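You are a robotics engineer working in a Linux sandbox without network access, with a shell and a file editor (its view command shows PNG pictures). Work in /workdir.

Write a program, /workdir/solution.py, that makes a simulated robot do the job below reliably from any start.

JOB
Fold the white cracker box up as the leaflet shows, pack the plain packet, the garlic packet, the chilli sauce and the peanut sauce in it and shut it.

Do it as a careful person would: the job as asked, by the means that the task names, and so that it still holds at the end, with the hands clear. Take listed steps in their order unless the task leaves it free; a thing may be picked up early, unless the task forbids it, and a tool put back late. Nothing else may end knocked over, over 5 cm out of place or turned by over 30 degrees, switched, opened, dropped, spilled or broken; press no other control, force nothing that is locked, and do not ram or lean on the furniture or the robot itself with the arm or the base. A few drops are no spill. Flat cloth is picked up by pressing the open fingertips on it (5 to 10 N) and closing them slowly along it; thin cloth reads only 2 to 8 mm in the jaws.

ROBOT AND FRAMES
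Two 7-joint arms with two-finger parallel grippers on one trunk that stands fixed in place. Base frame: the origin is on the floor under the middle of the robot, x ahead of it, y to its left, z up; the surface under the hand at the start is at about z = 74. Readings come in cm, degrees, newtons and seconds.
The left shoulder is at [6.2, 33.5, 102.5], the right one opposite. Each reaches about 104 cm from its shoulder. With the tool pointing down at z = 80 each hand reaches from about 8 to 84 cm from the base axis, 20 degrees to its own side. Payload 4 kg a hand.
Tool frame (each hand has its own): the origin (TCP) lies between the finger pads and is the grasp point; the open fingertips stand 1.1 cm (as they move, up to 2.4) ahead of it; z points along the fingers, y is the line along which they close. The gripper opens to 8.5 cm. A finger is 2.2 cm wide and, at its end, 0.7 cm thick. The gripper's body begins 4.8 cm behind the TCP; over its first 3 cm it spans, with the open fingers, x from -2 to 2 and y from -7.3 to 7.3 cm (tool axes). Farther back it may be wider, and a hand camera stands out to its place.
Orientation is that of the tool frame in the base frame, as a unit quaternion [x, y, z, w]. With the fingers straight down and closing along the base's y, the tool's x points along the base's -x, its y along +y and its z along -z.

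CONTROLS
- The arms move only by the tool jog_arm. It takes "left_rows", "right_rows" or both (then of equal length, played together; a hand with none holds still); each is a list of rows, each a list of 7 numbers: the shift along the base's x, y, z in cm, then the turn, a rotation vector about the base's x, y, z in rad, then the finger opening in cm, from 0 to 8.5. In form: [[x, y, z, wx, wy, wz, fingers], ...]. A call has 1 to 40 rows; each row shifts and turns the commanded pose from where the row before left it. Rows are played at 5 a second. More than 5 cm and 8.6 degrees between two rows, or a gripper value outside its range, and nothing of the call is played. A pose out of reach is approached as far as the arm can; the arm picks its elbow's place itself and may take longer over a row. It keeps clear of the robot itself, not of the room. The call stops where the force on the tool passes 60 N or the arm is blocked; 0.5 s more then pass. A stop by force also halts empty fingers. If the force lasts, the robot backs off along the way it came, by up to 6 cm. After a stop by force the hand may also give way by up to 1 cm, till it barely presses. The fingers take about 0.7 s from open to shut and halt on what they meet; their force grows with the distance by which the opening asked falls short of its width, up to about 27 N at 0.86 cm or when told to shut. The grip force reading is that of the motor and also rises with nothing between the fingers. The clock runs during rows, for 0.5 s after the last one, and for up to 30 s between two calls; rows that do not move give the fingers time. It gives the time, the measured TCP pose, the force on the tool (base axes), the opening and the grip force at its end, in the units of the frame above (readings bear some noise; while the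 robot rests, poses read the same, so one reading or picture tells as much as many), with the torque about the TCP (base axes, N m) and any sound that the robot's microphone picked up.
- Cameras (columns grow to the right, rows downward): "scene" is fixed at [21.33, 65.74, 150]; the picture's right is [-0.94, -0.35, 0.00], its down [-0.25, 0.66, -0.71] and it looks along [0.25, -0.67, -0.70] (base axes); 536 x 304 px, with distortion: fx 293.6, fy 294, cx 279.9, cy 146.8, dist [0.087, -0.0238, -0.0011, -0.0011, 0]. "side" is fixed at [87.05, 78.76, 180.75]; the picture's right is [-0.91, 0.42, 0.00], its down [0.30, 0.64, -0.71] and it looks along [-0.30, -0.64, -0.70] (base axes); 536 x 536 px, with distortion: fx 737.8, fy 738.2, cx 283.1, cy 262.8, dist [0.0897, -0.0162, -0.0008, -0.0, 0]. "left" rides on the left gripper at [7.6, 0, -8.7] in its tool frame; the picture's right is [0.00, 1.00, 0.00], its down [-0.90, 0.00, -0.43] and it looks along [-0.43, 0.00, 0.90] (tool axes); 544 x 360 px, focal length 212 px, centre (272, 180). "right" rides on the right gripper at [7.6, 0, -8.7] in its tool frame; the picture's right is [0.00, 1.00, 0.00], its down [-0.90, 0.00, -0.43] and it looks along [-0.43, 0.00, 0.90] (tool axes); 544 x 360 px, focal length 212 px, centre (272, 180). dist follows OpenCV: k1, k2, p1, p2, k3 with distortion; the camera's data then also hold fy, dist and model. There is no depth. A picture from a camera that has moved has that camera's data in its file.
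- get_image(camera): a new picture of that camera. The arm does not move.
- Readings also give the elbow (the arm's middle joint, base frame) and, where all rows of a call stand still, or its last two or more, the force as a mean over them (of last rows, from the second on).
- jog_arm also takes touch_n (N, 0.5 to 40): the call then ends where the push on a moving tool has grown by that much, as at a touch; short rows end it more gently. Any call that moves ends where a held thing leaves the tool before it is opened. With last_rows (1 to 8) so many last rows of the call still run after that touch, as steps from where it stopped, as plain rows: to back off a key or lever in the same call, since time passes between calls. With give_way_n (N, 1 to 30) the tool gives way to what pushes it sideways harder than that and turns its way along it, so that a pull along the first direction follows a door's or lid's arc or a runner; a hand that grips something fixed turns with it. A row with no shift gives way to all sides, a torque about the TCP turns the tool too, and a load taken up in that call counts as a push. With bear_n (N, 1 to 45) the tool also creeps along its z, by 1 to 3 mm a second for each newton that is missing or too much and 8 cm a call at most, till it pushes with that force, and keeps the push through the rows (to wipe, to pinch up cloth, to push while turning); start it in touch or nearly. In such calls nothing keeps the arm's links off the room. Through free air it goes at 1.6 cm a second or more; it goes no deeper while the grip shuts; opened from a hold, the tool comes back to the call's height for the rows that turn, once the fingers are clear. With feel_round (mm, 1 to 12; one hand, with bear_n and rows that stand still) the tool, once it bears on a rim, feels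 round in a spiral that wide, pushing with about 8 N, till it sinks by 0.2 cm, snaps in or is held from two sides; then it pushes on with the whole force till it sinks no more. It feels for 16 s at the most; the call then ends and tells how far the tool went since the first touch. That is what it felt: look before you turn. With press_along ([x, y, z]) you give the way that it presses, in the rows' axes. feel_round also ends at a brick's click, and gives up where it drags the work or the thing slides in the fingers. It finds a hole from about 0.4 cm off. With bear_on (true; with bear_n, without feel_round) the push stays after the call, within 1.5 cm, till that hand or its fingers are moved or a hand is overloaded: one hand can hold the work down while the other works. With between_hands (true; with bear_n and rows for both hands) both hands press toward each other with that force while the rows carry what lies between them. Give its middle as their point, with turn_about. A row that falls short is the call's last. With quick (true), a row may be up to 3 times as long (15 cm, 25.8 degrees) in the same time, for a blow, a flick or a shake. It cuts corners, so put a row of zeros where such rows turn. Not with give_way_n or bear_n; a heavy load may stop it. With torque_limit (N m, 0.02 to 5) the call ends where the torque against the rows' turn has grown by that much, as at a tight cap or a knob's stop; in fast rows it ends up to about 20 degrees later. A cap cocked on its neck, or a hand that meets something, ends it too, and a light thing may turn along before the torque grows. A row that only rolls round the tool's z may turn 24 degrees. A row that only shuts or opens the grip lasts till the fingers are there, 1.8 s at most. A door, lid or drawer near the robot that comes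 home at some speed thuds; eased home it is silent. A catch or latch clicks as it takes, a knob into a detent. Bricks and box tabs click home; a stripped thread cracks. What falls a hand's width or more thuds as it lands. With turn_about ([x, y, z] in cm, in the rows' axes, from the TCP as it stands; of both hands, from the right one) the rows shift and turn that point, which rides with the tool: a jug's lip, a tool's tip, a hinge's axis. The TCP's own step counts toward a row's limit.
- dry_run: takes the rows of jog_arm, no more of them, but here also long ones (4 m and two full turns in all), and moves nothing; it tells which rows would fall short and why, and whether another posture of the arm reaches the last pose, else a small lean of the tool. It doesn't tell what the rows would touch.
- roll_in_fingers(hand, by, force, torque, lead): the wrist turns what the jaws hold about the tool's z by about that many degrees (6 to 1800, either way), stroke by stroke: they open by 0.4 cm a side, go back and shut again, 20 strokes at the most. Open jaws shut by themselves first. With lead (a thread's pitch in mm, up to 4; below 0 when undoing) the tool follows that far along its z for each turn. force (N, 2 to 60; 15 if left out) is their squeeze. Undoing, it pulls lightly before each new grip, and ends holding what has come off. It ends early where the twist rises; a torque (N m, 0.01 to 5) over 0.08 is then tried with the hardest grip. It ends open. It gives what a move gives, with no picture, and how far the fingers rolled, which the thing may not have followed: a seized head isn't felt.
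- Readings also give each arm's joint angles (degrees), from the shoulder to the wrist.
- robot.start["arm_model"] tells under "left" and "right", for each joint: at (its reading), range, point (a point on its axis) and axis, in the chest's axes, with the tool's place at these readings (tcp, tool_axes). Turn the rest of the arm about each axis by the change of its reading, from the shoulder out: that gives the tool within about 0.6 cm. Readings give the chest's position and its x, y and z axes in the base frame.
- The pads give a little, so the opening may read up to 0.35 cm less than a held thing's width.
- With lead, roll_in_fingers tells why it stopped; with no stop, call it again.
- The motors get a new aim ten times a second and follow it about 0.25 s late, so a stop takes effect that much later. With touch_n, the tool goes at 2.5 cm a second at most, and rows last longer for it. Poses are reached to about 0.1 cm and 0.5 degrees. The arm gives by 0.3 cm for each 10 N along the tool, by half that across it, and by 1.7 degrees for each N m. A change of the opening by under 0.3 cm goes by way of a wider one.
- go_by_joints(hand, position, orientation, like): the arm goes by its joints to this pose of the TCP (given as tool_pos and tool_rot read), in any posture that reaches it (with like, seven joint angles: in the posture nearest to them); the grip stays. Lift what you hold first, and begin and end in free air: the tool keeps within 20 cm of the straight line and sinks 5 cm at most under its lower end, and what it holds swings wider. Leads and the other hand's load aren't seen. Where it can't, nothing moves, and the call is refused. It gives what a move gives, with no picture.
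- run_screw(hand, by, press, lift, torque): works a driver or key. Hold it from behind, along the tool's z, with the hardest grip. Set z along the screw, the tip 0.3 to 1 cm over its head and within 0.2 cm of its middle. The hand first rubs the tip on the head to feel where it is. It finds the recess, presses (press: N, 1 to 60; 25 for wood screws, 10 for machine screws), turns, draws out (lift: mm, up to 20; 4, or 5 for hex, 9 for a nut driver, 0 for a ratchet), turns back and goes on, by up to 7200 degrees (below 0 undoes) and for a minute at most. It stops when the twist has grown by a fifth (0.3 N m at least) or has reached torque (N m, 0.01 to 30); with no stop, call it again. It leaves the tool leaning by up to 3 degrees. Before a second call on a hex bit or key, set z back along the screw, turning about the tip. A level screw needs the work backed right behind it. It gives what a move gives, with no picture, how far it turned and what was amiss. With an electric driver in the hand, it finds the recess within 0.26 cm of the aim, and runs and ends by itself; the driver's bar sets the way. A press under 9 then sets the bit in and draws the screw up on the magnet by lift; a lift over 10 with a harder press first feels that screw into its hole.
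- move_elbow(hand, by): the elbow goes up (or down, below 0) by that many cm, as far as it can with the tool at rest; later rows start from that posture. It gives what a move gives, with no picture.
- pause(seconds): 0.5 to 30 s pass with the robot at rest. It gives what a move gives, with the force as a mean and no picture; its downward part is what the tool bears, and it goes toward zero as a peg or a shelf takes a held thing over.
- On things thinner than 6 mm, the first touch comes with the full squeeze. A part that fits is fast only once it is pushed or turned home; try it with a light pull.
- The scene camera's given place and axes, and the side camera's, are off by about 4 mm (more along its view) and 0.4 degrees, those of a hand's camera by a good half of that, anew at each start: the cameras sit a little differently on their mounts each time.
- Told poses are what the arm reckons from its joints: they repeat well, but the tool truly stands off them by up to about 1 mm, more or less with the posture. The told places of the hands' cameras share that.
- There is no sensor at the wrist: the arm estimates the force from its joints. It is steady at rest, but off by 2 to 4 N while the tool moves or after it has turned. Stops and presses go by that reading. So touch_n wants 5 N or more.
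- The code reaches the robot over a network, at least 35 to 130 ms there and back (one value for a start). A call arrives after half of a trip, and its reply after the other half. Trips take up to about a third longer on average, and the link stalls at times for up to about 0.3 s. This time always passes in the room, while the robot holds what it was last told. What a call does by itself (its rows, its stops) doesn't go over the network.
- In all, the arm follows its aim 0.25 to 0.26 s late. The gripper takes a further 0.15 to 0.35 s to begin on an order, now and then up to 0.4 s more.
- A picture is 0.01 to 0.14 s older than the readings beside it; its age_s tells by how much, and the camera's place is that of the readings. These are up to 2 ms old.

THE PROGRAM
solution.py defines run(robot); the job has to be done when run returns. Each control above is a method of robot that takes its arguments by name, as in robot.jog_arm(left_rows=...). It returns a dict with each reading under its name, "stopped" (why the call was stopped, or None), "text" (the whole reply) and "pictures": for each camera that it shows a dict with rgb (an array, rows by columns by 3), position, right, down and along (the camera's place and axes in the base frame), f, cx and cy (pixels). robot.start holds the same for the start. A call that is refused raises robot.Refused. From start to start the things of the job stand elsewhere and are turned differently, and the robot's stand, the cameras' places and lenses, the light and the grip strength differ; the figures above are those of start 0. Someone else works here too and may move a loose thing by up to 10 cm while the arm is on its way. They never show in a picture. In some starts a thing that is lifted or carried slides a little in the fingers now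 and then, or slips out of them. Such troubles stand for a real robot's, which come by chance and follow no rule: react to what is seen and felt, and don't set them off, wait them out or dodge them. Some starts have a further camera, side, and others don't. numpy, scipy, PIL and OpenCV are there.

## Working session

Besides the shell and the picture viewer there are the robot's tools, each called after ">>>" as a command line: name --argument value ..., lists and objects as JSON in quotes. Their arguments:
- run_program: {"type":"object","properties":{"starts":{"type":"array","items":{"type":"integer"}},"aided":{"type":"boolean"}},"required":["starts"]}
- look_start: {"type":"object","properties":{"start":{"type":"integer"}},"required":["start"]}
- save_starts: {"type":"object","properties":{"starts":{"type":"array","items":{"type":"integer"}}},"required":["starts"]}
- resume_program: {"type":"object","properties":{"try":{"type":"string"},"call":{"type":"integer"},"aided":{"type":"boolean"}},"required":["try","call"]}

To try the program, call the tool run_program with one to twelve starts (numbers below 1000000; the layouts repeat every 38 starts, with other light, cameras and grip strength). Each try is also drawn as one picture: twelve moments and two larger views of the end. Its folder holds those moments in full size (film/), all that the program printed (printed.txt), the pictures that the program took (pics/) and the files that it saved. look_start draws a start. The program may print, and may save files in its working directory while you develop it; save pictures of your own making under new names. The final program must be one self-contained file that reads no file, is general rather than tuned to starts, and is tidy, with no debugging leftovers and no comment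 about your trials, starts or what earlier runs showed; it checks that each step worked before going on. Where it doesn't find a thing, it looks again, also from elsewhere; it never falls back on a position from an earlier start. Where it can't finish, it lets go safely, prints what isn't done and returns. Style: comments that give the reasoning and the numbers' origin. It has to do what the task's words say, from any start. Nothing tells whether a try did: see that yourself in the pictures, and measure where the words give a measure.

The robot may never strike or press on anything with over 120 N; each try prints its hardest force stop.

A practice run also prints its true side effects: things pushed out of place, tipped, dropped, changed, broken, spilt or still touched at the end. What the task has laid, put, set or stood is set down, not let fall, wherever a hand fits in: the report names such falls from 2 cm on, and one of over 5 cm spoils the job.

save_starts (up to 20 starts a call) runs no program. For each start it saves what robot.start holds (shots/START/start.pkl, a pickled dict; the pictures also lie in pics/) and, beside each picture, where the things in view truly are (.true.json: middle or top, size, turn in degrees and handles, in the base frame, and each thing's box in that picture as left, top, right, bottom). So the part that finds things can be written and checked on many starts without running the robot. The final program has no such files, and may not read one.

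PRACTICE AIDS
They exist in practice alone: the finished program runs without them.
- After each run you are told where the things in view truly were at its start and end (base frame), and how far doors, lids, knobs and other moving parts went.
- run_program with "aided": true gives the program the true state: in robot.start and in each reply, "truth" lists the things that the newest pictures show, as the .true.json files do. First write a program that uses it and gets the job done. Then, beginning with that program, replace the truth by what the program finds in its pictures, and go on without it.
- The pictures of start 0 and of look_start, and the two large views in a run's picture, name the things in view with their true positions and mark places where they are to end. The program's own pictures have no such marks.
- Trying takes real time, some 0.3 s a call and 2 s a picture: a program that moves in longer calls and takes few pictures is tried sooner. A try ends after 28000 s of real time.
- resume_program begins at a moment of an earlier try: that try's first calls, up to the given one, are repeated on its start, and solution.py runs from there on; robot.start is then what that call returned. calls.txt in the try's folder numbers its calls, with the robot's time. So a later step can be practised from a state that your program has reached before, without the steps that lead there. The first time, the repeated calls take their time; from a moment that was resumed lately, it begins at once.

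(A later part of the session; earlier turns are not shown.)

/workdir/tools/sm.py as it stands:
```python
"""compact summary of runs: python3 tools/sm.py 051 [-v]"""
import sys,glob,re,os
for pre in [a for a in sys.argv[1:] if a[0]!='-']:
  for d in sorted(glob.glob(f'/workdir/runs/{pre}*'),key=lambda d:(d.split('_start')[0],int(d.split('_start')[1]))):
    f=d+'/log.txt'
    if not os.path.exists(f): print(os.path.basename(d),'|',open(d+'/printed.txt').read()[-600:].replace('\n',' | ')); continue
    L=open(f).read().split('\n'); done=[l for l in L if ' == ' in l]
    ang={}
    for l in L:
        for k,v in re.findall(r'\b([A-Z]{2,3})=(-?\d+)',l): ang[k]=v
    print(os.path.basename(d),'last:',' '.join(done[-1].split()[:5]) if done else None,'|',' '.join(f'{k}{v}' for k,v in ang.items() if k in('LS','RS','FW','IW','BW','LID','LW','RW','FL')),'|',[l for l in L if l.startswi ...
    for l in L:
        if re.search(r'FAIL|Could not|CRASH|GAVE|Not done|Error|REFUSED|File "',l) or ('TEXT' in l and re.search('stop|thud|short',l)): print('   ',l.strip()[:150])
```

```bash
cd /workdir; python3 tools/sm.py 077 | grep -v "changed by as much\|TEXT.*left the tool"
```

```text
077_start380 last: 358 == 20 shut t=722 | LS90 RS90 FW91 IW85 RW101 LW101 FL87 BW88 LID93 | ['wait 93.0']
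077_start420 last: 383 == 20 shut t=830 | LS91 RS91 FW89 IW85 RW101 LW97 FL87 BW87 LID93 | ['wait 92.7']
    297 FAIL 15 e(-0.2,-0.1,-0.0)
    Could not pack the plain packet: the plain packet does not lie in its place.
    322 FAIL 17 e(-0.2,-0.1,-0.5)
    Could not pack the chilli sauce: the chilli sauce is not between the fingers.
077_start459 last: 379 == 20 shut t=765 | LS88 RS90 FW90 IW85 RW101 LW101 FL87 BW87 LID93 | ['wait 92.9']
077_start498 last: 359 == 20 shut t=748 | LS90 RS90 FW89 IW87 RW101 LW101 FL87 BW87 LID92 | ['wait 92.4']
077_start537 last: 332 == 19 check_goods t=672 | LS90 RS88 FW89 IW85 RW101 LW98 FL87 BW87 LID95 | ['wait 94.8']
    356 FAIL 20 e(-0.1,-0.1,-0.0)
    Could not shut the lid: the lid has sprung open.
    380 FAIL 20 e(-0.2,0.0,-0.1)
    Could not shut the lid: the lid has sprung open.
    403 FAIL 20 e(-0.1,-0.0,-0.2)
    Could not shut the lid: the lid has sprung open.
    427 FAIL 20 e(-0.1,-0.0,-0.2)
    Could not shut the lid: the lid has sprung open.
    450 FAIL 20 e(-0.2,-0.0,-0.0)
    Could not shut the lid: the lid has sprung open.
    Not done: shut the lid.
077_start578 last: 371 == 20 shut t=757 | LS90 RS90 FW88 IW86 RW102 LW101 FL86 BW87 LID92 | ['wait 92.0']
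    TEXT 90 stopped in row 17 (right hand): the force on the tool passed its limit at 60 N (the readings are from after th 2,0,1 -2,-2,-2
    90 FAIL 4 e(-0.6,0.2,1.8) LBE=68
    Could not fold the near back ear in: a move of the left hand ended early: stopped in row 17 (right hand): the force on the tool passed its limit at 60
077_start619 last: 357 == 20 shut t=747 | LS90 RS90 FW90 IW85 RW101 LW99 FL88 BW87 LID92 | ['wait 91.6']
077_start659 last: 369 == 20 shut t=743 | LS90 RS90 FW90 IW86 RW101 LW97 FL85 BW87 LID93 | ['wait 92.9']
    TEXT 89 stopped in row 17 (right hand): the force on the tool passed its limit at 60 N (the readings are from after th -1,-1,0 -6,1,4
    89 FAIL 4 e(-0.4,0.2,1.1) LBE=64
    Could not fold the near back ear in: a move of the left hand ended early: stopped in row 17 (right hand): the force on the tool passed its limit at 60
077_start699 last: 362 == 20 shut t=734 | LS91 RS91 FW89 IW86 RW101 LW101 FL87 BW88 LID93 | ['wait 93.0']
    290 FAIL 16 e(-0.0,0.0,-0.2)
    Could not pack the garlic packet: a finger met something beside the garlic packet.
077_start738 last: 367 == 20 shut t=755 | LS90 RS90 FW90 IW85 RW102 LW98 FL87 BW87 LID93 | ['wait 93.0']
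    340 FAIL 19 e(0.0,0.1,0.2)
    Could not check the goods: a finger met something beside the plain packet.
077_start779 last: 371 == 20 shut t=761 | LS90 RS90 FW90 IW85 RW101 LW99 FL87 BW87 LID93 | ['wait 92.9']
    281 FAIL 15 e(-0.2,0.0,-0.4)
    Could not pack the plain packet: the plain packet is not between the fingers.
077_start819 last: 354 == 20 shut t=732 | LS91 RS91 FW90 IW86 RW101 LW99 FL86 BW88 LID93 | ['wait 93.4']
```

```bash
cd /workdir; ls; wc -l src/*.py; ls runs | tail -15; cat src/20_vision.py
```

```text
__pycache__
build
dev
dv
fallback_069.py
lg
mk
pics
pv
runs
shots
solution.py
src
src_v1
start0
tools
view
   71 src/00_head.py
   74 src/10_model.py
  312 src/20_vision.py
   83 src/24_table.py
  110 src/26_goods.py
  224 src/30_arms.py
  293 src/40_bench.py
  354 src/50_fold.py
  231 src/60_pack.py
   41 src/90_run.py
 1793 total
074_start99
075_start99
076_start99
077_start380
077_start420
077_start459
077_start498
077_start537
077_start578
077_start619
077_start659
077_start699
077_start738
077_start779
077_start819
# ---------------------------------------------------------------------------------------
# Seeing. Ratios of the colour channels do not change in shadow: log(R/B) is about 0.6
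# higher on the wooden table than on the white card, whatever the light's cast.
# ---------------------------------------------------------------------------------------

# Where the open or shut fingers can be in a hand camera's picture (columns, rows).
OWN_FINGERS = np.array([[(0, 360), (0, 275), (120, 250), (160, 200), (200, 205), (195, 300),
                         (349, 300), (344, 205), (384, 200), (424, 250), (544, 275), (544, 360)],
                        [(0, 360), (0, 330), (130, 285), (215, 250), (245, 205), (260, 205),
                         (284, 205), (299, 205), (329, 250), (414, 285), (544, 330), (544, 360)]])
BLEED = 0.5         # pixels by which bright card seems to reach beyond its edge
MAP_STEP = 0.5      # cell size of the views from above
MAP_X, MAP_Y = np.meshgrid(np.arange(10, 110, MAP_STEP), np.arange(-70, 100, MAP_STEP),
                           indexing='ij')
MAP = np.dstack([MAP_X, MAP_Y, np.full_like(MAP_X, TABLE_Z)])


class View:
    """A picture with its camera. `mount` corrects a hand camera's told place."""

    def __init__(self, camera, picture, opening=0.0, mount=None):
        self.camera, self.told = camera, picture
        self.hand = hand = camera if camera in HANDS else None
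        self.mount = np.zeros(6) if mount is None else mount
        self.axes = np.array([picture['right'], picture['down'], picture['along']], float)
        self.focal = vec(picture['f'], picture.get('fy') or picture['f'])
        self.centre = vec(picture['cx'], picture['cy'])
        log = np.log(cv2.GaussianBlur(picture['rgb'].astype(np.float32), (0, 0), 0.7) + 4)
        # Channels: warmth, redness (green against the mean of red and blue), brightness.
        self.colour = np.dstack([log[..., 0] - log[..., 2],
                                 (log[..., 0] + log[..., 2]) / 2 - log[..., 1], log.mean(2)])
        if hand:
            own = np.zeros(log.shape[:2], np.uint8)
            cv2.fillPoly(own, list(OWN_FINGERS[slice(1, 2) if opening < 1 else slice(0, 1)]), 1)
            if 1 <= opening < 8:
                own[200:] = 1
            self.colour[own > 0] = np.nan

    def place(self, mount=None):
        mount = self.mount if mount is None else mount
        return (self.told['position'] + mount[:3] @ self.axes,
                Rot.from_rotvec(np.radians(mount[3:])).as_matrix() @ self.axes)

    def project(self, points, mount=None):
        eye, axes = self.place(mount)
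        local = (points - eye) @ axes.T
        depth = np.where(local[..., 2] > 1, local[..., 2], np.nan)
        x, y = local[..., 0] / depth, local[..., 1] / depth
        if self.told.get('dist') is not None:
            k1, k2, p1, p2, k3 = self.told['dist']
            r = x * x + y * y
            r = np.where(r < 2.2, r, np.nan)    # farther out the lens formula folds back
            gain = 1 + k1 * r + k2 * r ** 2 + k3 * r ** 3
            x, y = (x * gain + 2 * p1 * x * y + p2 * (r + 2 * x * x),
                    y * gain + p1 * (r + 2 * y * y) + 2 * p2 * x * y)
        return np.stack([x, y], -1) * self.focal + self.centre

    def rays(self, pixels):
        """The directions in which a hand camera sees the pixels."""
        flat = (pixels - self.centre) / self.focal
        return np.concatenate([flat, np.ones_like(flat[..., :1])], -1) @ self.place()[1]

    def sample(self, pixels):
        """Colours at a two-dimensional array of pixels; NaN where nothing is seen."""
        at = np.nan_to_num(pixels - 0.25, nan=-9).astype(np.float32)
        return cv2.remap(self.colour, at[..., 0], at[..., 1], cv2.INTER_LINEAR,
                         borderValue=(np.nan,) * 3)

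    def at(self, points):
        return self.sample(self.project(points))


def paint(polygons):
    """Mask on the map's grid of polygons given in the base frame."""
    mask = np.zeros(MAP_X.shape, np.uint8)
    for polygon in polygons:
        cells = (polygon[:, :2] - MAP[0, 0, :2]) / MAP_STEP
        cv2.fillConvexPoly(mask, np.round(cells[:, ::-1] * 16).astype(np.int32), 1, shift=4)
    return mask


def footprint(frame, angles):
    return paint(faces[1] for faces in card_faces(frame, angles).values())


def behind(eye, points, height=TABLE_Z):
    """Where the rays from the eye through the points meet a level plane."""
    return eye + (points - eye) * ((height - eye[2]) / (points - eye)[..., 2])[..., None]


def grown(mask, by):
    size = 2 * int(round(by / MAP_STEP)) + 1
    return cv2.dilate(mask, cv2.getStructuringElement(cv2.MORPH_ELLIPSE, (size, size)))


def search_box(view, frame, angles, turns, within):
    """Rough pose of the box so far round `frame`, and how well it matches (0 to 1).

    Tries the headings `turns` off that of `frame`, with the outline that the box shows there.
    """
    warmth = view.at(MAP + UP * CARD)[::2, ::2, 0]
    known = np.isfinite(warmth)
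    if known.sum() < 500:
        return frame, 0.0
    low, high = np.percentile(warmth[known], (12, 85))
    pale = np.nan_to_num(np.clip(2.5 * ((low + high) / 2 - warmth) / (high - low), -1, 1))
    reach, best = 37, (frame, 0.0)  # the blank with its border lies within 37 of the origin
    pale = np.pad(pale.astype(np.float32), reach)
    middle, eye = np.array(MAP_X.shape) // 4, view.place()[0]
    shift = MAP[2 * middle[0], 2 * middle[1]] - frame.origin
    for yaw in frame.yaw + turns:
        faces = card_faces(Frame(*frame.origin[:2], yaw), angles)
        inside = paint(behind(eye, both[1], TABLE_Z + CARD) + shift for both in faces.values())
        border = grown(inside, 2.5) - inside
        # Card inside and wood all round weigh the same, so a white wall scores nothing.
        pattern = cv2.blur(inside / inside.sum() - border / border.sum(), (2, 2))[::2, ::2] * 2
        pattern = pattern[middle[0] - reach:middle[0] + reach + 1,
                          middle[1] - reach:middle[1] + reach + 1]
        score = cv2.matchTemplate(pale, pattern.astype(np.float32), cv2.TM_CCORR)
        score[np.linalg.norm(MAP[::2, ::2] - frame.origin, axis=2) > within] = 0
        i, j = np.unravel_index(score.argmax(), score.shape)
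        if score[i, j] > best[1]:
            best = Frame(*MAP[2 * i, 2 * j, :2], wrap(yaw)), float(score[i, j])
    return best


def silhouette(view, faces):
    mask = np.zeros(view.colour.shape[:2], np.uint8)
    for both in faces.values():
        corners = view.project(both.reshape(-1, 3))
        if np.isfinite(corners).all():
            hull = cv2.convexHull(np.round(corners.clip(-5000, 5000) * 16).astype(np.int32))
            cv2.fillConvexPoly(mask, hull, 1, shift=4)
    return mask


def crease_angle(view, frame, angles, wood, name):
    """The angle of one crease at which the box covers most card and least wood in a view.

    Pale pixels count as card only where they join the box and the map `wood` says that wood lies
    behind them: the leaflet is as pale.
    """
    eye, rays = view.place()[0], view.rays(np.indices(view.colour.shape[1::-1]).T)
    cells = (behind(eye, eye + rays)[..., :2] - MAP[0, 0, :2]).astype(np.float32) / MAP_STEP
    backed = cv2.remap(wood.astype(np.uint8), cells[..., 1], cells[..., 0], cv2.INTER_NEAREST)
    warmth, light = view.colour[..., 0], view.colour[..., 2]
    inside = silhouette(view, card_faces(frame, angles)) > 0
    card, bright = np.nanmedian(warmth[inside]), np.nanpercentile(light[inside], 75)
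    pale = np.nan_to_num(np.clip((card + 0.3 - warmth) / 0.15, -2, 1))
    parts = cv2.connectedComponents((inside | (pale > 0)).astype(np.uint8), connectivity=4)[1]
    other_hand = light < bright - 1.3
    pale[(pale > 0) & (other_hand | (backed == 0) | (parts != parts[inside].max(initial=0)))] = 0
    tried = np.arange(0, 131, 4.0)
    score = np.array([pale[silhouette(view, card_faces(frame, {**angles, name: t})) > 0].sum()
                      for t in tried])
    # Of angles that look alike, the expected one is taken.
    return tried[(score - 0.5 * np.abs(tried - angles.get(name, 0))).argmax()]


def ear_angle(view, frame, angles, name):
    """The angle of an ear that stands in, by its brown upper edge over the white card; or None."""
    tried, ridges = np.arange(50, 121, 1.5), []
    for angle in tried:
        back, front = card_faces(frame, {**angles, name: angle})[name]
        edge = np.linspace(*(back + front)[1:3] / 2, 14)[3:]
        across = np.multiply.outer((-1.6, 0, 1.6), front[0] - back[0])
        before, on, after = view.at(edge + across[:, None])[..., 0]
        # Up to half of the edge may have wood behind it.
        ridges.append(np.percentile(np.nan_to_num(on - np.maximum(before, after)), 70))
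    return tried[np.argmax(ridges)] if max(ridges) > 0.05 else None


def _rim_samples():
    """Points about 0.7 apart on every panel's outline, as weights of its corners."""
    weights = {}
    for name, (_, _, _, outline) in PANELS.items():
        corners, eye = np.array(outline), np.eye(len(outline))
        at, along = [], []
        for a in range(len(corners)):
            b = (a + 1) % len(corners)
            count = int(np.linalg.norm(corners[b] - corners[a]) / 0.7)
            for t in (np.arange(count) + 1) / (count + 1):
                at.append(eye[a] * (1 - t) + eye[b] * t)
                along.append((eye[b] - eye[a]) / np.linalg.norm(corners[b] - corners[a]))
        weights[name] = np.array(at), np.array(along)
    return weights


RIM = _rim_samples()
RIM_PANEL = [name for name, (at, _) in RIM.items() for _ in at]


def _on_crease(name):
    """Which rim samples of a panel lie on its own crease or on that of a panel hanging on it."""
    points = RIM[name][0] @ np.array(PANELS[name][3])
    creases = [(crease, outward) for other, (parent, crease, outward, _) in PANELS.items()
               if name in (other, parent) and crease is not None]
    return np.any([np.abs((points - crease[:2]) @ outward[:2]) < 0.1 for crease, outward in creases]
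                  + [np.zeros(len(points), bool)], axis=0)


RIM_CUT = ~np.concatenate([_on_crease(name) for name in PANELS])


def rim_points(faces):
    return np.concatenate([RIM[name][0] @ both for name, both in faces.items()], axis=1)


def behind_card(eye, points, faces):
    """Which of the rays from the eye through the points meet the card."""
    rays, hit = points - eye, np.zeros(len(points), bool)
    for both in faces.values():
        for face in both:
            sides = rays @ np.cross(face - eye, np.roll(face, -1, 0) - eye).T
            hit |= (sides > 0).all(1) | (sides < 0).all(1)
    return hit


def skyline(view, faces):
    """The rim samples that bound the box in a view: index, face, pixel, outward normal."""
    eye, _ = view.place()
    points = rim_points(faces)
    along = np.concatenate([RIM[name][1] @ both[0] for name, both in faces.items()])
    middles = np.array([faces[name].mean((0, 1)) for name in RIM_PANEL])
    out = np.cross(points[0] - eye, along)
    out *= (np.sign(((points[0] - middles) * out).sum(1)) / np.linalg.norm(out, axis=1))[:, None]
    thick = (points[1] - points[0]) / CARD
    outer = ((thick * out).sum(1) > 0).astype(int)
    # A cut edge is as brown as the wood, so where it is in sight the white ends before it.
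    across = points[0] - middles
    across -= along * (across * along).sum(1)[:, None]
    across -= thick * (across * thick).sum(1)[:, None]
    brown = RIM_CUT & (((eye - points[0]) * across).sum(1) > 0)
    face, index = np.where(brown, 1 - outer, outer), np.arange(len(outer))
    strips = view.project(points.mean(0)[brown])
    points, outmost = points[face, index], points[outer, index]
    pixels = view.project(points)
    tangent = view.project(points + along * 0.1) - pixels
    normal = tangent[:, ::-1] * (1, -1) / np.linalg.norm(tangent, axis=1)[:, None]
    normal *= np.sign(((view.project(points + out * 0.1) - pixels) * normal).sum(1))[:, None]
    keep = np.isfinite(normal).all(1)
    keep &= brown | ~(np.linalg.norm(pixels[:, None] - strips, axis=2) < 4).any(1)
    for beyond in (0.08, 0.6):
        keep &= ~behind_card(eye, outmost + out * beyond, faces)
    return index[keep], face[keep], pixels[keep], normal[keep]


def card_edges(view, faces, reach):
    """Where card gives way to wood within `reach` pixels of the expected skyline."""
    index, face, pixels, normal = skyline(view, faces)
    if not len(index):
        return index, face, pixels, normal, np.zeros(0, bool), np.zeros(0, bool)
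    steps = np.arange(-reach - 3, reach + 3.1, 0.5)
    colour = view.sample(pixels[:, None] + steps[:, None] * normal[:, None])
    warmth, light = colour[..., 0], colour[..., 2]
    count = len(steps) - 12

    def band(values, start):
        return sum(values[:, start + k:start + k + count] for k in range(6)) / 6
    rise = band(warmth, 7) - band(warmth, 0)
    seen = np.isfinite(rise[:, count // 2])
    # The other hand is as colourless as card, but much darker than the wood beside it.
    rise = np.where(band(light, 0) > band(light, 7) - 0.45, np.nan_to_num(rise), 0)
    best = np.clip((rise - 0.004 * np.abs(steps[6:-6])).argmax(1), 1, count - 2)
    rows = np.arange(len(best))
    before, peak, after = (rise[rows, best + k] for k in (-1, 0, 1))
    found = (peak > 0.2) & (peak >= before) & (peak >= after)
    offset = steps[best + 6] + 0.25 * (before - after) / np.minimum(before - 2 * peak + after, -1e-6)
    return index, face, pixels + offset[:, None] * normal, normal, found, seen


def fit_box(views, frame, angles, loose=(), calibrate=False, reaches=(12, 6, 3, 3)):
    """Fit the box's outline to views of one moment.

    `loose` names crease angles to measure as well; with `calibrate` the mounts of the hand
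    cameras are corrected in place. Gives frame, angles and the numbers of rim samples that
    were matched and that were in view.
    """
    loose, angles = list(loose), dict(angles)
    mounts = {v.hand: v.mount for v in views if v.hand} if calibrate else {}
    start = np.r_[frame.pose, BLEED, [angles.get(n, 0.0) for n in loose], *mounts.values()]
    prior = np.r_[start[:4 + len(loose)], np.zeros(6 * len(mounts))]
    # Spreads: pose, bleed (pixels), angles, and mounts as the job gives them (0.25, 0.25).
    spread = np.r_[3, 3, 8, 0.3, [8] * len(loose), [0.25] * 6 * len(mounts)]

    def unpack(p):
        angles.update(zip(loose, p[4:]))
        return (card_faces(Frame(*p[:3]), angles),
                dict(zip(mounts, p[4 + len(loose):].reshape(-1, 6))))

    def misses(p):
        faces, trial = unpack(p)
        points = rim_points(faces)
        return [((view.project(points[face, index], trial.get(view.hand)) - pixels) * normal)
                .sum(1) + p[3] for view, (index, face, pixels, normal, _, _) in zip(views, edges)]

    def residuals(p):
        # Stray edges count less and less. Neighbouring samples share most of their error, so
        # each is given no more weight than that of a reading good to 3 pixels.
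        miss = np.concatenate([np.nan_to_num(m[e[4]]) for m, e in zip(misses(p), edges)])
        soft = reach / 5
        return np.r_[np.sign(miss) * soft * np.sqrt(np.log1p((miss / soft) ** 2)) / 3,
                     (p - prior) / spread]

    p = start
    for reach in reaches:
        edges = [card_edges(view, unpack(p)[0], reach) for view in views]
        p = least_squares(residuals, p, x_scale=spread, max_nfev=12).x
        for hand, mount in unpack(p)[1].items():
            mounts[hand][:] = mount
    matched = sum((e[4] & (np.abs(m) < 1.5)).sum() for m, e in zip(misses(p), edges))
    return Frame(*p[:3]), angles, matched, sum(e[5].sum() for e in edges)
```

```bash
cd /workdir; cat src/50_fold.py
```

```text
# ---------------------------------------------------------------------------------------
# Folding, in the leaflet's order.
# ---------------------------------------------------------------------------------------

SPRING_BACK = 0.6   # a crease comes to rest at this share of the angle it was held at for 5 s
BENT_BACK = -42.0   # rest angle of an ear that met the floor while its side was folded over


class Folder(Bench):
    """Whatever is to stand up is first folded far over, and then left to spring back."""

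    def lift_edge(self, hand, crease, outward, length, rot, force):
        """Raise a flat panel: a fingertip pushes on its edge, so that it stands up like a strut."""
        arms, start = self.arms, crease + outward * (length + FINGER_HALF + 0.7)
        arms.jog(hand, self.at(start + UP * 9, rot), self.at(start + UP * 0.6, rot))
        arms.jog(hand, self.at(start - UP * 0.05, rot), step=0.4)
        self.press(hand, force + self.attempt, -outward, still=5)
        foot = self.tip(hand) - outward * length
        arc = [foot + length * (outward * c + UP * s)
               for c, s in map(cs, range(3, 43, 3))]
        self.press(hand, force + self.attempt, -outward, *(self.at(point, rot) for point in arc))
        self.leave(hand, outward * 4.2 + UP)

    def fold_over(self, crease, outward, length, rot, to, radius, force):
        """Go under a raised panel, push it over and keep it there, by a force if one is given."""
        arms = self.arms

        def against_edge(angle):
            c, s = cs(angle)
            return (crease + outward * (length * c + CARD / 2 * s + FINGER_HALF)
                    + UP * np.interp(angle, (40, 88), (0.6, radius)))

        def on_back(angle):
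            c, s = cs(angle)
            return (crease + outward * (radius * c + CARD / 2 * s + FINGER_HALF)
                    + UP * (radius * s + CARD / 2 * (1 - c)))
        first = against_edge(0) + outward * 0.4
        path = [first + UP * min(8, self.tip('left')[2] - first[2]), first,
                *map(against_edge, np.arange(25, 91, 9)), *map(on_back, np.linspace(100, to, 8))]
        arms.jog('left', *(self.at(point, rot) for point in path))
        if force:
            c, s = cs(to)
            self.press('left', force, UP * c - outward * s, still=28)
        else:
            arms.wait(6)
        self.leave('left', UP * 2.5 + outward * 0.6)
        arms.jog('left', self.at(self.tip('left') + UP * 2 + outward * 1.5, rot),
                 self.at(crease + outward * 2 + UP * 7, rot))

    def stand_up(self, name, hold_y, lift_y, fold_y, length, lift, to, radius, force):
        """Fold a side, a wing or the flap. The right hand holds, the left one folds."""
        crease, outward = PANELS[name][1:3]
        rot = upright(-np.abs(outward))
        lift_at, fold_at = crease + EY * lift_y, crease + EY * fold_y
        lookout = vec(lift_at[0] / 4, max(hold_y + 8, lift_at[1] - 3), 20)
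        self.release()
        self.station('left', lookout, rot, then=[self.at(lift_at + outward * 7, rot),
                                                 self.at(fold_at - outward * 3, rot)])
        self.hold('right', 0, hold_y, outward)
        if self.attempt:
            self.look('left', name)
        if self.angles.get(name, 0) < 25:
            self.lift_edge('left', lift_at, outward, length, rot, lift)
        self.fold_over(fold_at, outward, length, rot, to, radius, force)
        ears = [other for other in PANELS if PANELS[other][0] == name]
        expected = {name: SPRING_BACK * to, **dict.fromkeys(ears, BENT_BACK)}
        self.angles.update(expected)
        self.station('left', lookout, rot)
        self.look('left', name)
        if self.angles[name] < 0.72 * expected[name]:
            self.angles.update(dict.fromkeys(ears, 0.0))
            raise Trouble('the panel does not stand up')

    def fold_side(self, s):
        self.stand_up(('side', s), hold_y=-2, lift_y=0, fold_y=4, length=SIDE_LEN, lift=21,
                      to=160, radius=3.8, force=25)

    def fold_wing(self, s):
        self.stand_up(('wing', s), hold_y=15, lift_y=19, fold_y=24.5, length=WING_LEN, lift=21,
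                      to=167, radius=3.2, force=12)
        # Seen from above, a change of this angle looks just like a shift of the box.
        self.angles['wing', s] = SPRING_BACK * 167
        self.springy.remove(('wing', s))

    def fold_flap(self):
        """The flap must rest a little short of square: its spring is what keeps the lid shut."""
        self.stand_up('flap', hold_y=14.5, lift_y=0, fold_y=0, length=FLAP_LEN, lift=23,
                      to=146, radius=3.2, force=None)

    def place_for_walls(self):
        """The near side is the handle to bring the far side and the front within easy reach."""
        spots = [(16.5, 0, 3), (16.5, 4, 3), (0, -20.5, 2.5), (21, -10, 1.5)]
        spots += [(s * 16.3, y, 2.2) for s in (NEAR, FAR) for y in (-10, 10)]
        reaches = [('left', 17, 0), ('left', 16.5, 10), ('left', -16.5, 10), ('left', 0, 19),
                   ('right', 16.5, -10), ('right', -16.5, -10), ('right', 0, -27)]
        self.drag('left', vec(-SIDE_X, 3, 2), -EY, self.best_place(spots, reaches, 51))

    def place_for_lid(self):
        """The box slides into the room that its front has left, away from the racks."""
        spots = [(s * 15.5, y, 3) for s in (NEAR, FAR) for y in (19, 24.5)]
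        spots += [(x, 39, 3) for x in (-7, 0, 7)] + [(0, -11, 2)]
        spots += [(s * 9, y, 3.5) for s in (NEAR, FAR) for y in (-8, 0)]
        reaches = [('left', 16, 19), ('left', -16, 21), ('left', -9, 34), ('right', 6, 4)]
        self.drag('right', vec(0, -7.8, 2), EX, self.best_place(spots, reaches, 44))

    def fold_ear(self, end, s):
        """Sweep an ear round its upright crease, 3.6 from it and low, where the side is stiff.

        The front ears go only so far that they still lie against the front wall afterwards.
        """
        name = end + ' ear', s
        hand, rot, to = ('left', upright(-EX), 155) if end == 'back' else ('right', upright(EX), 145)
        arms, outward, endward = self.arms, EX * s, EY * SIDE_OF[hand]
        crease = outward * SIDE_X + endward * EAR_Y
        lookout = endward * (9 - self.attempt) + outward * (3 + self.attempt) + UP * 20

        def on_back(angle):
            # The ear's tip passes over a slot in the floor: there the finger rises and, by
            # friction, takes it up.
            c, s = cs(angle)
            along, inner = endward * c - outward * s, -endward * s - outward * c
            return (crease + 3.6 * along - inner * (CARD / 2 + np.abs(inner) @ (FINGER_HALF, 0.9, 0))
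                    + UP * np.interp(angle, (50, 112, 140), (1.0, 2.8, 1.3)))
        if s == NEAR or self.attempt:
            self.release()
            self.station(hand, lookout, rot,
                         then=[self.at(endward * 10 + EX * x, rot) for x in (-16, 16)])
            self.hold(OTHER[hand], 0, -3 * SIDE_OF[hand])
        # Folding the side over has bent the ear outwards, so the finger starts far out.
        first, last = crease + outward * 6.6 + endward * 2.2 + UP, on_back(to)
        path = [first + UP * 7.8, first, *map(on_back, np.linspace(-30, to, 12))]
        arms.jog(hand, *(self.at(point, rot) for point in path))
        arms.wait(4.5)
        held = arms.force(hand)
        arms.jog(hand, self.at(last - outward * 1.5 + UP, rot),
                 self.at(last - outward * 2 + UP * 7.5, rot), still=3)
        self.angles[name] = SPRING_BACK * to
        if np.hypot(*(held - arms.force(hand))[:2]) > 11:   # a free ear pushes back with about 2
            raise Trouble('the ear has caught on something')
        self.station(hand, lookout, rot)
        if (ear_angle(self.look(hand), self.frame, self.angles, name) or 0) < 65:
            raise Trouble('the ear is not in')

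    def lift_front(self, rot):
        """Lift the front by its edge, so that the outer one of its two top creases gives.

        That crease has to give first, or the inner wall would later come down on the ears. It
        bears only a little more than the inner one, and only while the push is light and flat:
        so the finger takes hold with 17 N, and its path lets that sink to 10 as the edge rises.
        """
        arms, inward = self.arms, self.frame.rot.apply(EY)
        start = EY * (TABS_Y - FINGER_HALF - 0.7)
        arms.jog('right', self.at(start + UP * 9, rot), self.at(start + UP * 0.6, rot))
        # The tip presses on the table: unless it is as low as the card's lower face, it rides off.
        arms.jog('right', self.at(start - UP * 0.25, rot), step=0.4, still=2)
        idle, shift = arms.force('right'), 1.3
        for _ in range(3):
            arms.jog('right', arms.aim['right'].moved(inward * shift), step=0.4, still=2)
            lack = 17 + (arms.force('right') - idle) @ inward
            shift = min(lack / STIFFNESS[1], 1.0)
            if abs(lack) < 1.5:
                break
        foot = arms.aim['right']
        path = (0, 1.2), (0.1, 2.2), (0.22, 3.2), (0.5, 4.2), (1.2, 4.9), (2, 5.2)
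        arms.jog('right', *(foot.moved(inward * y + UP * z) for y, z in path), step=0.35, still=5)

    def raise_front(self):
        """With the edge still on it, the finger slides under the front and takes it upright."""
        rot = upright(EY)

        def under(y, z, lean):
            return self.at((0, y, z), turn(EX, lean) * rot, offset=EX * FINGER_HALF)
        self.station('right', (0, -12, 20), upright(EX))
        self.hold('left', 0, 3, -EY)
        self.station('right', (0, -14, 18), rot, then=[under(-19, 1, 0), under(-15, 1, 20)])
        self.lift_front(rot)
        path = [under(-14.9, 4.2, 8), under(-14.4, 3.7, 18)]
        for angle in (38, 46, 54, 62, 70, 80, 90, 98):
            (c, s), radius = cs(angle), np.interp(angle, (40, 60), (7.2, 7.8))
            path.append(under(FRONT_Y - radius * c, CARD / 2 + radius * s,
                              np.interp(angle, (40, 90), (20, 0))))
        self.arms.jog('right', *path, under(-12, 8.5, 0), under(-16, 10, 0))
        self.angles.update(front=38, top=20)
        self.station('right', (0, -19, 19), upright(EX),
                     then=[self.finger(-17, 5), self.finger(-4, 5, 32), self.finger(-5, 1)])
        self.look('right', 'front')
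        if self.angles['front'] < 22:
            self.angles['top'] = 0
            raise Trouble('the front wall did not come up')

    def finger(self, y, z, lean=0.0, opening=0.0, back=0.0, x=0.0):
        """The right hand across the front wall, with the inner finger's pad or back at a point."""
        return self.at((x, y, z), turn(EX, lean) * upright(EX), opening, -EY * (opening / 2 + back))

    def tip_front(self):
        """Push the front upright and on, till the inner wall lies level under the fingertips."""
        finger = self.finger
        arc = [(FRONT_Y - 7.8 * c, CARD / 2 + 7.8 * s)
               for c, s in map(cs, (45, 55, 65, 75, 85, 95, 102))]
        self.arms.jog('right', *(finger(y, z, back=FINGER_BACK) for y, z in (
            (-19, 11), (-17, 5.6), *arc, (-5.5, 7.6), (-4.5, 7.0), (-3.8, 6.3), (-3.5, 5.7))))
        # The inner finger stays on the inner wall. The other one has to be out beyond the front
        # wall, however late the gripper is, before the hand leans and takes it down.
        self.arms.jog('right', *(finger(-4.2, 5.8, 0, opening) for opening in np.arange(1, 12) / 2),
                      still=3)
        self.arms.jog('right', finger(-4.2, 5.7, 8, 5.6), finger(-4.1, 5.6, 16, 5.6),
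                      finger(-4, 5.4, 24, 5.4))

    def catch_front(self):
        """A front that has sprung back is bent like a hook: the open hand goes round it."""
        def behind_wall(y, z, lean):
            return self.finger(*(vec(y, z) + 8.5 * vec(*cs(lean))), lean, 8.5)
        self.arms.jog('right', behind_wall(-12.8, 11, 10), still=4)
        self.arms.jog('right', behind_wall(-12.8, 2.2, 10), behind_wall(-8.5, 2.6, 10),
                      behind_wall(-8.3, 3.4, 30), step=1.0)
        self.arms.jog('right', self.finger(-3.6, 6.3, 32, 5.6), step=0.4, still=3)

    def roll_front(self):
        """Tip the inner wall down over the ears, between both pads."""
        def pinching(angle):
            (c, s), radius = cs(angle), np.interp(angle, (40, 90), (3.3, 2.9))
            inner = vec(-7.3 + radius * c + CARD / 2 * s, 4.9 - radius * s + CARD / 2 * c)
            span = inner - (-8.0, min(2.3, inner[1]))
            return self.finger(*inner, np.degrees(np.arctan2(span[1], span[0])), np.hypot(*span))
        self.arms.jog('right', self.finger(-4, 5.1, 32, 5.1), still=1)
        for angles in ((8, 16, 24), (32, 40, 48), (56, 64, 72)):
            self.arms.jog('right', *map(pinching, angles))

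    def seat_front(self, x):
        """Only a pinch close to the floor brings the tabs over their slots; a push sinks them."""
        arms, finger, rot = self.arms, self.finger, upright(EX)
        # The call does not end at the wide point. To make up a small lack, the gripper would swing
        # 1.3 wider there, and the inner wall could spring up between the pads like a strut.
        arms.jog('right', *(finger(-5, z, 0, 3.3, x=x) for z in (1.8, 1.2, 0.7, 0.6, 0.55)),
                 finger(-6.2, 0.55, 0, 2.1, x=x), still=2)
        # The tabs scrape over the floor till the creases have crept; a pull upwards eases them.
        for y, z in zip([-7.7] * 5 + [-8, -8.3, -8.3], [0.5, 0.5, 0.6, 0.75] + [0.9] * 4):
            if 3.8 * CARD < arms.pose('right').opening < 3.4:
                arms.jog('right', finger(y, z, x=x), still=6)
        layers = arms.pose('right').opening / CARD
        arms.jog('right', arms.aim['right'].moved(opening=min(layers * CARD + 2.2, 8.5)), still=3)
        arms.jog('right', arms.aim['right'].moved(UP * 8.5))
        if layers < 2:
            self.angles.update(top=20, inner=0)
            raise Trouble('the fingers missed the inner wall')
        if layers > 5:
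            raise Trouble('the inner wall has jammed')
        arms.jog('right', self.at((x, -7.7, 8), rot), self.at((x, -7.7, 5.8), rot), still=3)
        self.press('right', 30, DOWN, still=10)
        self.leave('right', UP * 4)

    def lock_front(self):
        """Roll the front wall over the ears till both its tabs have clicked into the floor."""
        arms = self.arms
        if self.attempt:
            self.station('right', (0, -19, 19), upright(EX))
            self.hold('left', 0, 3)
        else:
            arms.heard = ''
        if 'click' not in arms.heard:
            if self.angles.get('inner'):
                self.catch_front()
            else:
                self.tip_front()
            self.angles.update(front=50, top=56, inner=45)  # should it spring back
            self.roll_front()
            self.seat_front(0)
        if 'click' in arms.heard:
            self.angles.update(front=90.0, top=90.0, inner=90.0)
        for x in (-TAB_X, TAB_X):
            if arms.heard.count('click') == 1:
                arms.jog('right', self.finger(-4.5, 8, 0, 5, x=x), self.finger(-4.5, 3, 0, 5, x=x))
                self.seat_front(x)
        if arms.heard.count('click') < 2:
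            raise Trouble('the tabs did not click into their slots')
        locked = ['front', 'top', 'inner'] + [(name, s) for s in (NEAR, FAR)
                                              for name in ('side', 'front ear')]
        self.angles.update(dict.fromkeys(locked, 90.0))
        self.springy -= set(locked)
        self.release()

    def raise_lid(self):
        """Bring the back wall up, with the lid, by the near wing; the front wall is held down."""
        arms, rot = self.arms, leaning('right', 28)

        def grip(angle, opening):
            # The pads keep the wing's inward lean. The wrist cannot follow the whole swing, so
            # the wing turns a little between them.
            along = turn(EX, angle) * turn(EY, 9) * turn(EX, -0.3 * angle - 24) * upright(-EY)
            return self.at((-8.75, *lid_point(angle, 0, 7.5, 2.9)), along, opening, DOWN)
        self.release()
        self.station('left', (-4, 24, 18), turn(EX, -24) * upright(-EY),
                     then=[grip(0, 0), grip(70, 0)])
        self.station('right', (2, -12, 18), rot)
        self.look('right')
        self.pin('right', 30 * DOWN, self.at((3, -7.9, WALL_TOP + 0.4), rot, offset=EX * FINGER_HALF))
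        self.look('left')
        first = self.angles.get('back', 0)
        arms.jog('left', grip(first, 2.5).moved(UP * 6), grip(first, 2.5))
        arms.jog('left', grip(first, 0), still=3)
        arms.jog('left', *(grip(angle, 0) for angle in np.linspace(first, 70, 13)[1:]))
        arms.wait(5)
        arms.jog('left', grip(70, 2.5), still=3)
        arms.jog('left', arms.aim['left'].moved(arms.aim['left'].rot.apply(DOWN) * 5 + UP * 3))
        self.angles['back'] = 24     # where the wall, with the lid on it, comes to rest
        self.release()
        self.station('left', (-2, 16, 28), upright(-EY))
        self.look('left', 'back')
        if self.angles['back'] < 15:
            raise Trouble('the back wall did not come up')

    def shut(self):
        """The left fingers push the lid up from behind and then down from above."""
        arms, rot, guide = self.arms, leaning('left', 25), leaning('right', 8)
        back = self.angles['back']

        def pushing(angle):
            return self.at((0, *lid_point(angle, 0, 12.5, -CARD / 2)), rot,
                           offset=-EX * FINGER_HALF)

        def closing(angle):
            return self.at((0, *lid_point(90, angle, 10, -CARD / 2)), rot,
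                           offset=EX * np.interp(angle, (60, 70), (-FINGER_HALF, FINGER_HALF)))
        self.station('left', (-2, 27, 26), rot, then=[pushing(30), closing(90)])
        self.station('right', (0, -10, 22), guide)
        self.look('right')
        # The finger that holds the front wall down stands a little proud of its inner face, so
        # that the flap slides down it into the box.
        self.pin('right', 25 * DOWN,
                 self.at((0, -7.15, WALL_TOP + 0.65), guide, offset=-EX * FINGER_HALF))
        end = vec(0, *lid_point(back - 5, 0, FLAP_Y - LID_Y))
        arms.jog('left', self.at(end + (0, 3, 6), rot), self.at(end + (0, 2.5, -1.5), rot),
                 *map(pushing, np.linspace(back - 10, 90, 9)))
        for angles in ((8, 16, 24, 32, 40, 48, 56), (60, 64, 68, 72, 76, 80)):
            arms.jog('left', *map(closing, angles))
        self.holding = None
        self.leave('right', UP * 2.5 - EY * 0.5)
        self.leave('right', UP * 3 - EY * 6)
        arms.jog('left', *map(closing, (83, 86, 88, 90, 92)))
        self.press('left', 20, DOWN, still=5)
        arms.wait(8)
        # Only the flap's friction holds the lid: let go at once, it would fly up by some degrees.
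        self.leave('left', UP * 3.4, step=0.2)
        self.angles.update(back=88, lid=92)
        self.springy -= {'back', 'flap'}
        self.park('left')
        # Only from the side does a gaping lid stand out against the table.
        self.station('right', (-13, -4, 18), upright(-EY))
        arms.wait(5)
        self.look('right', 'lid')
        if self.angles['lid'] < 85:
            raise Trouble('the lid has sprung open')
```

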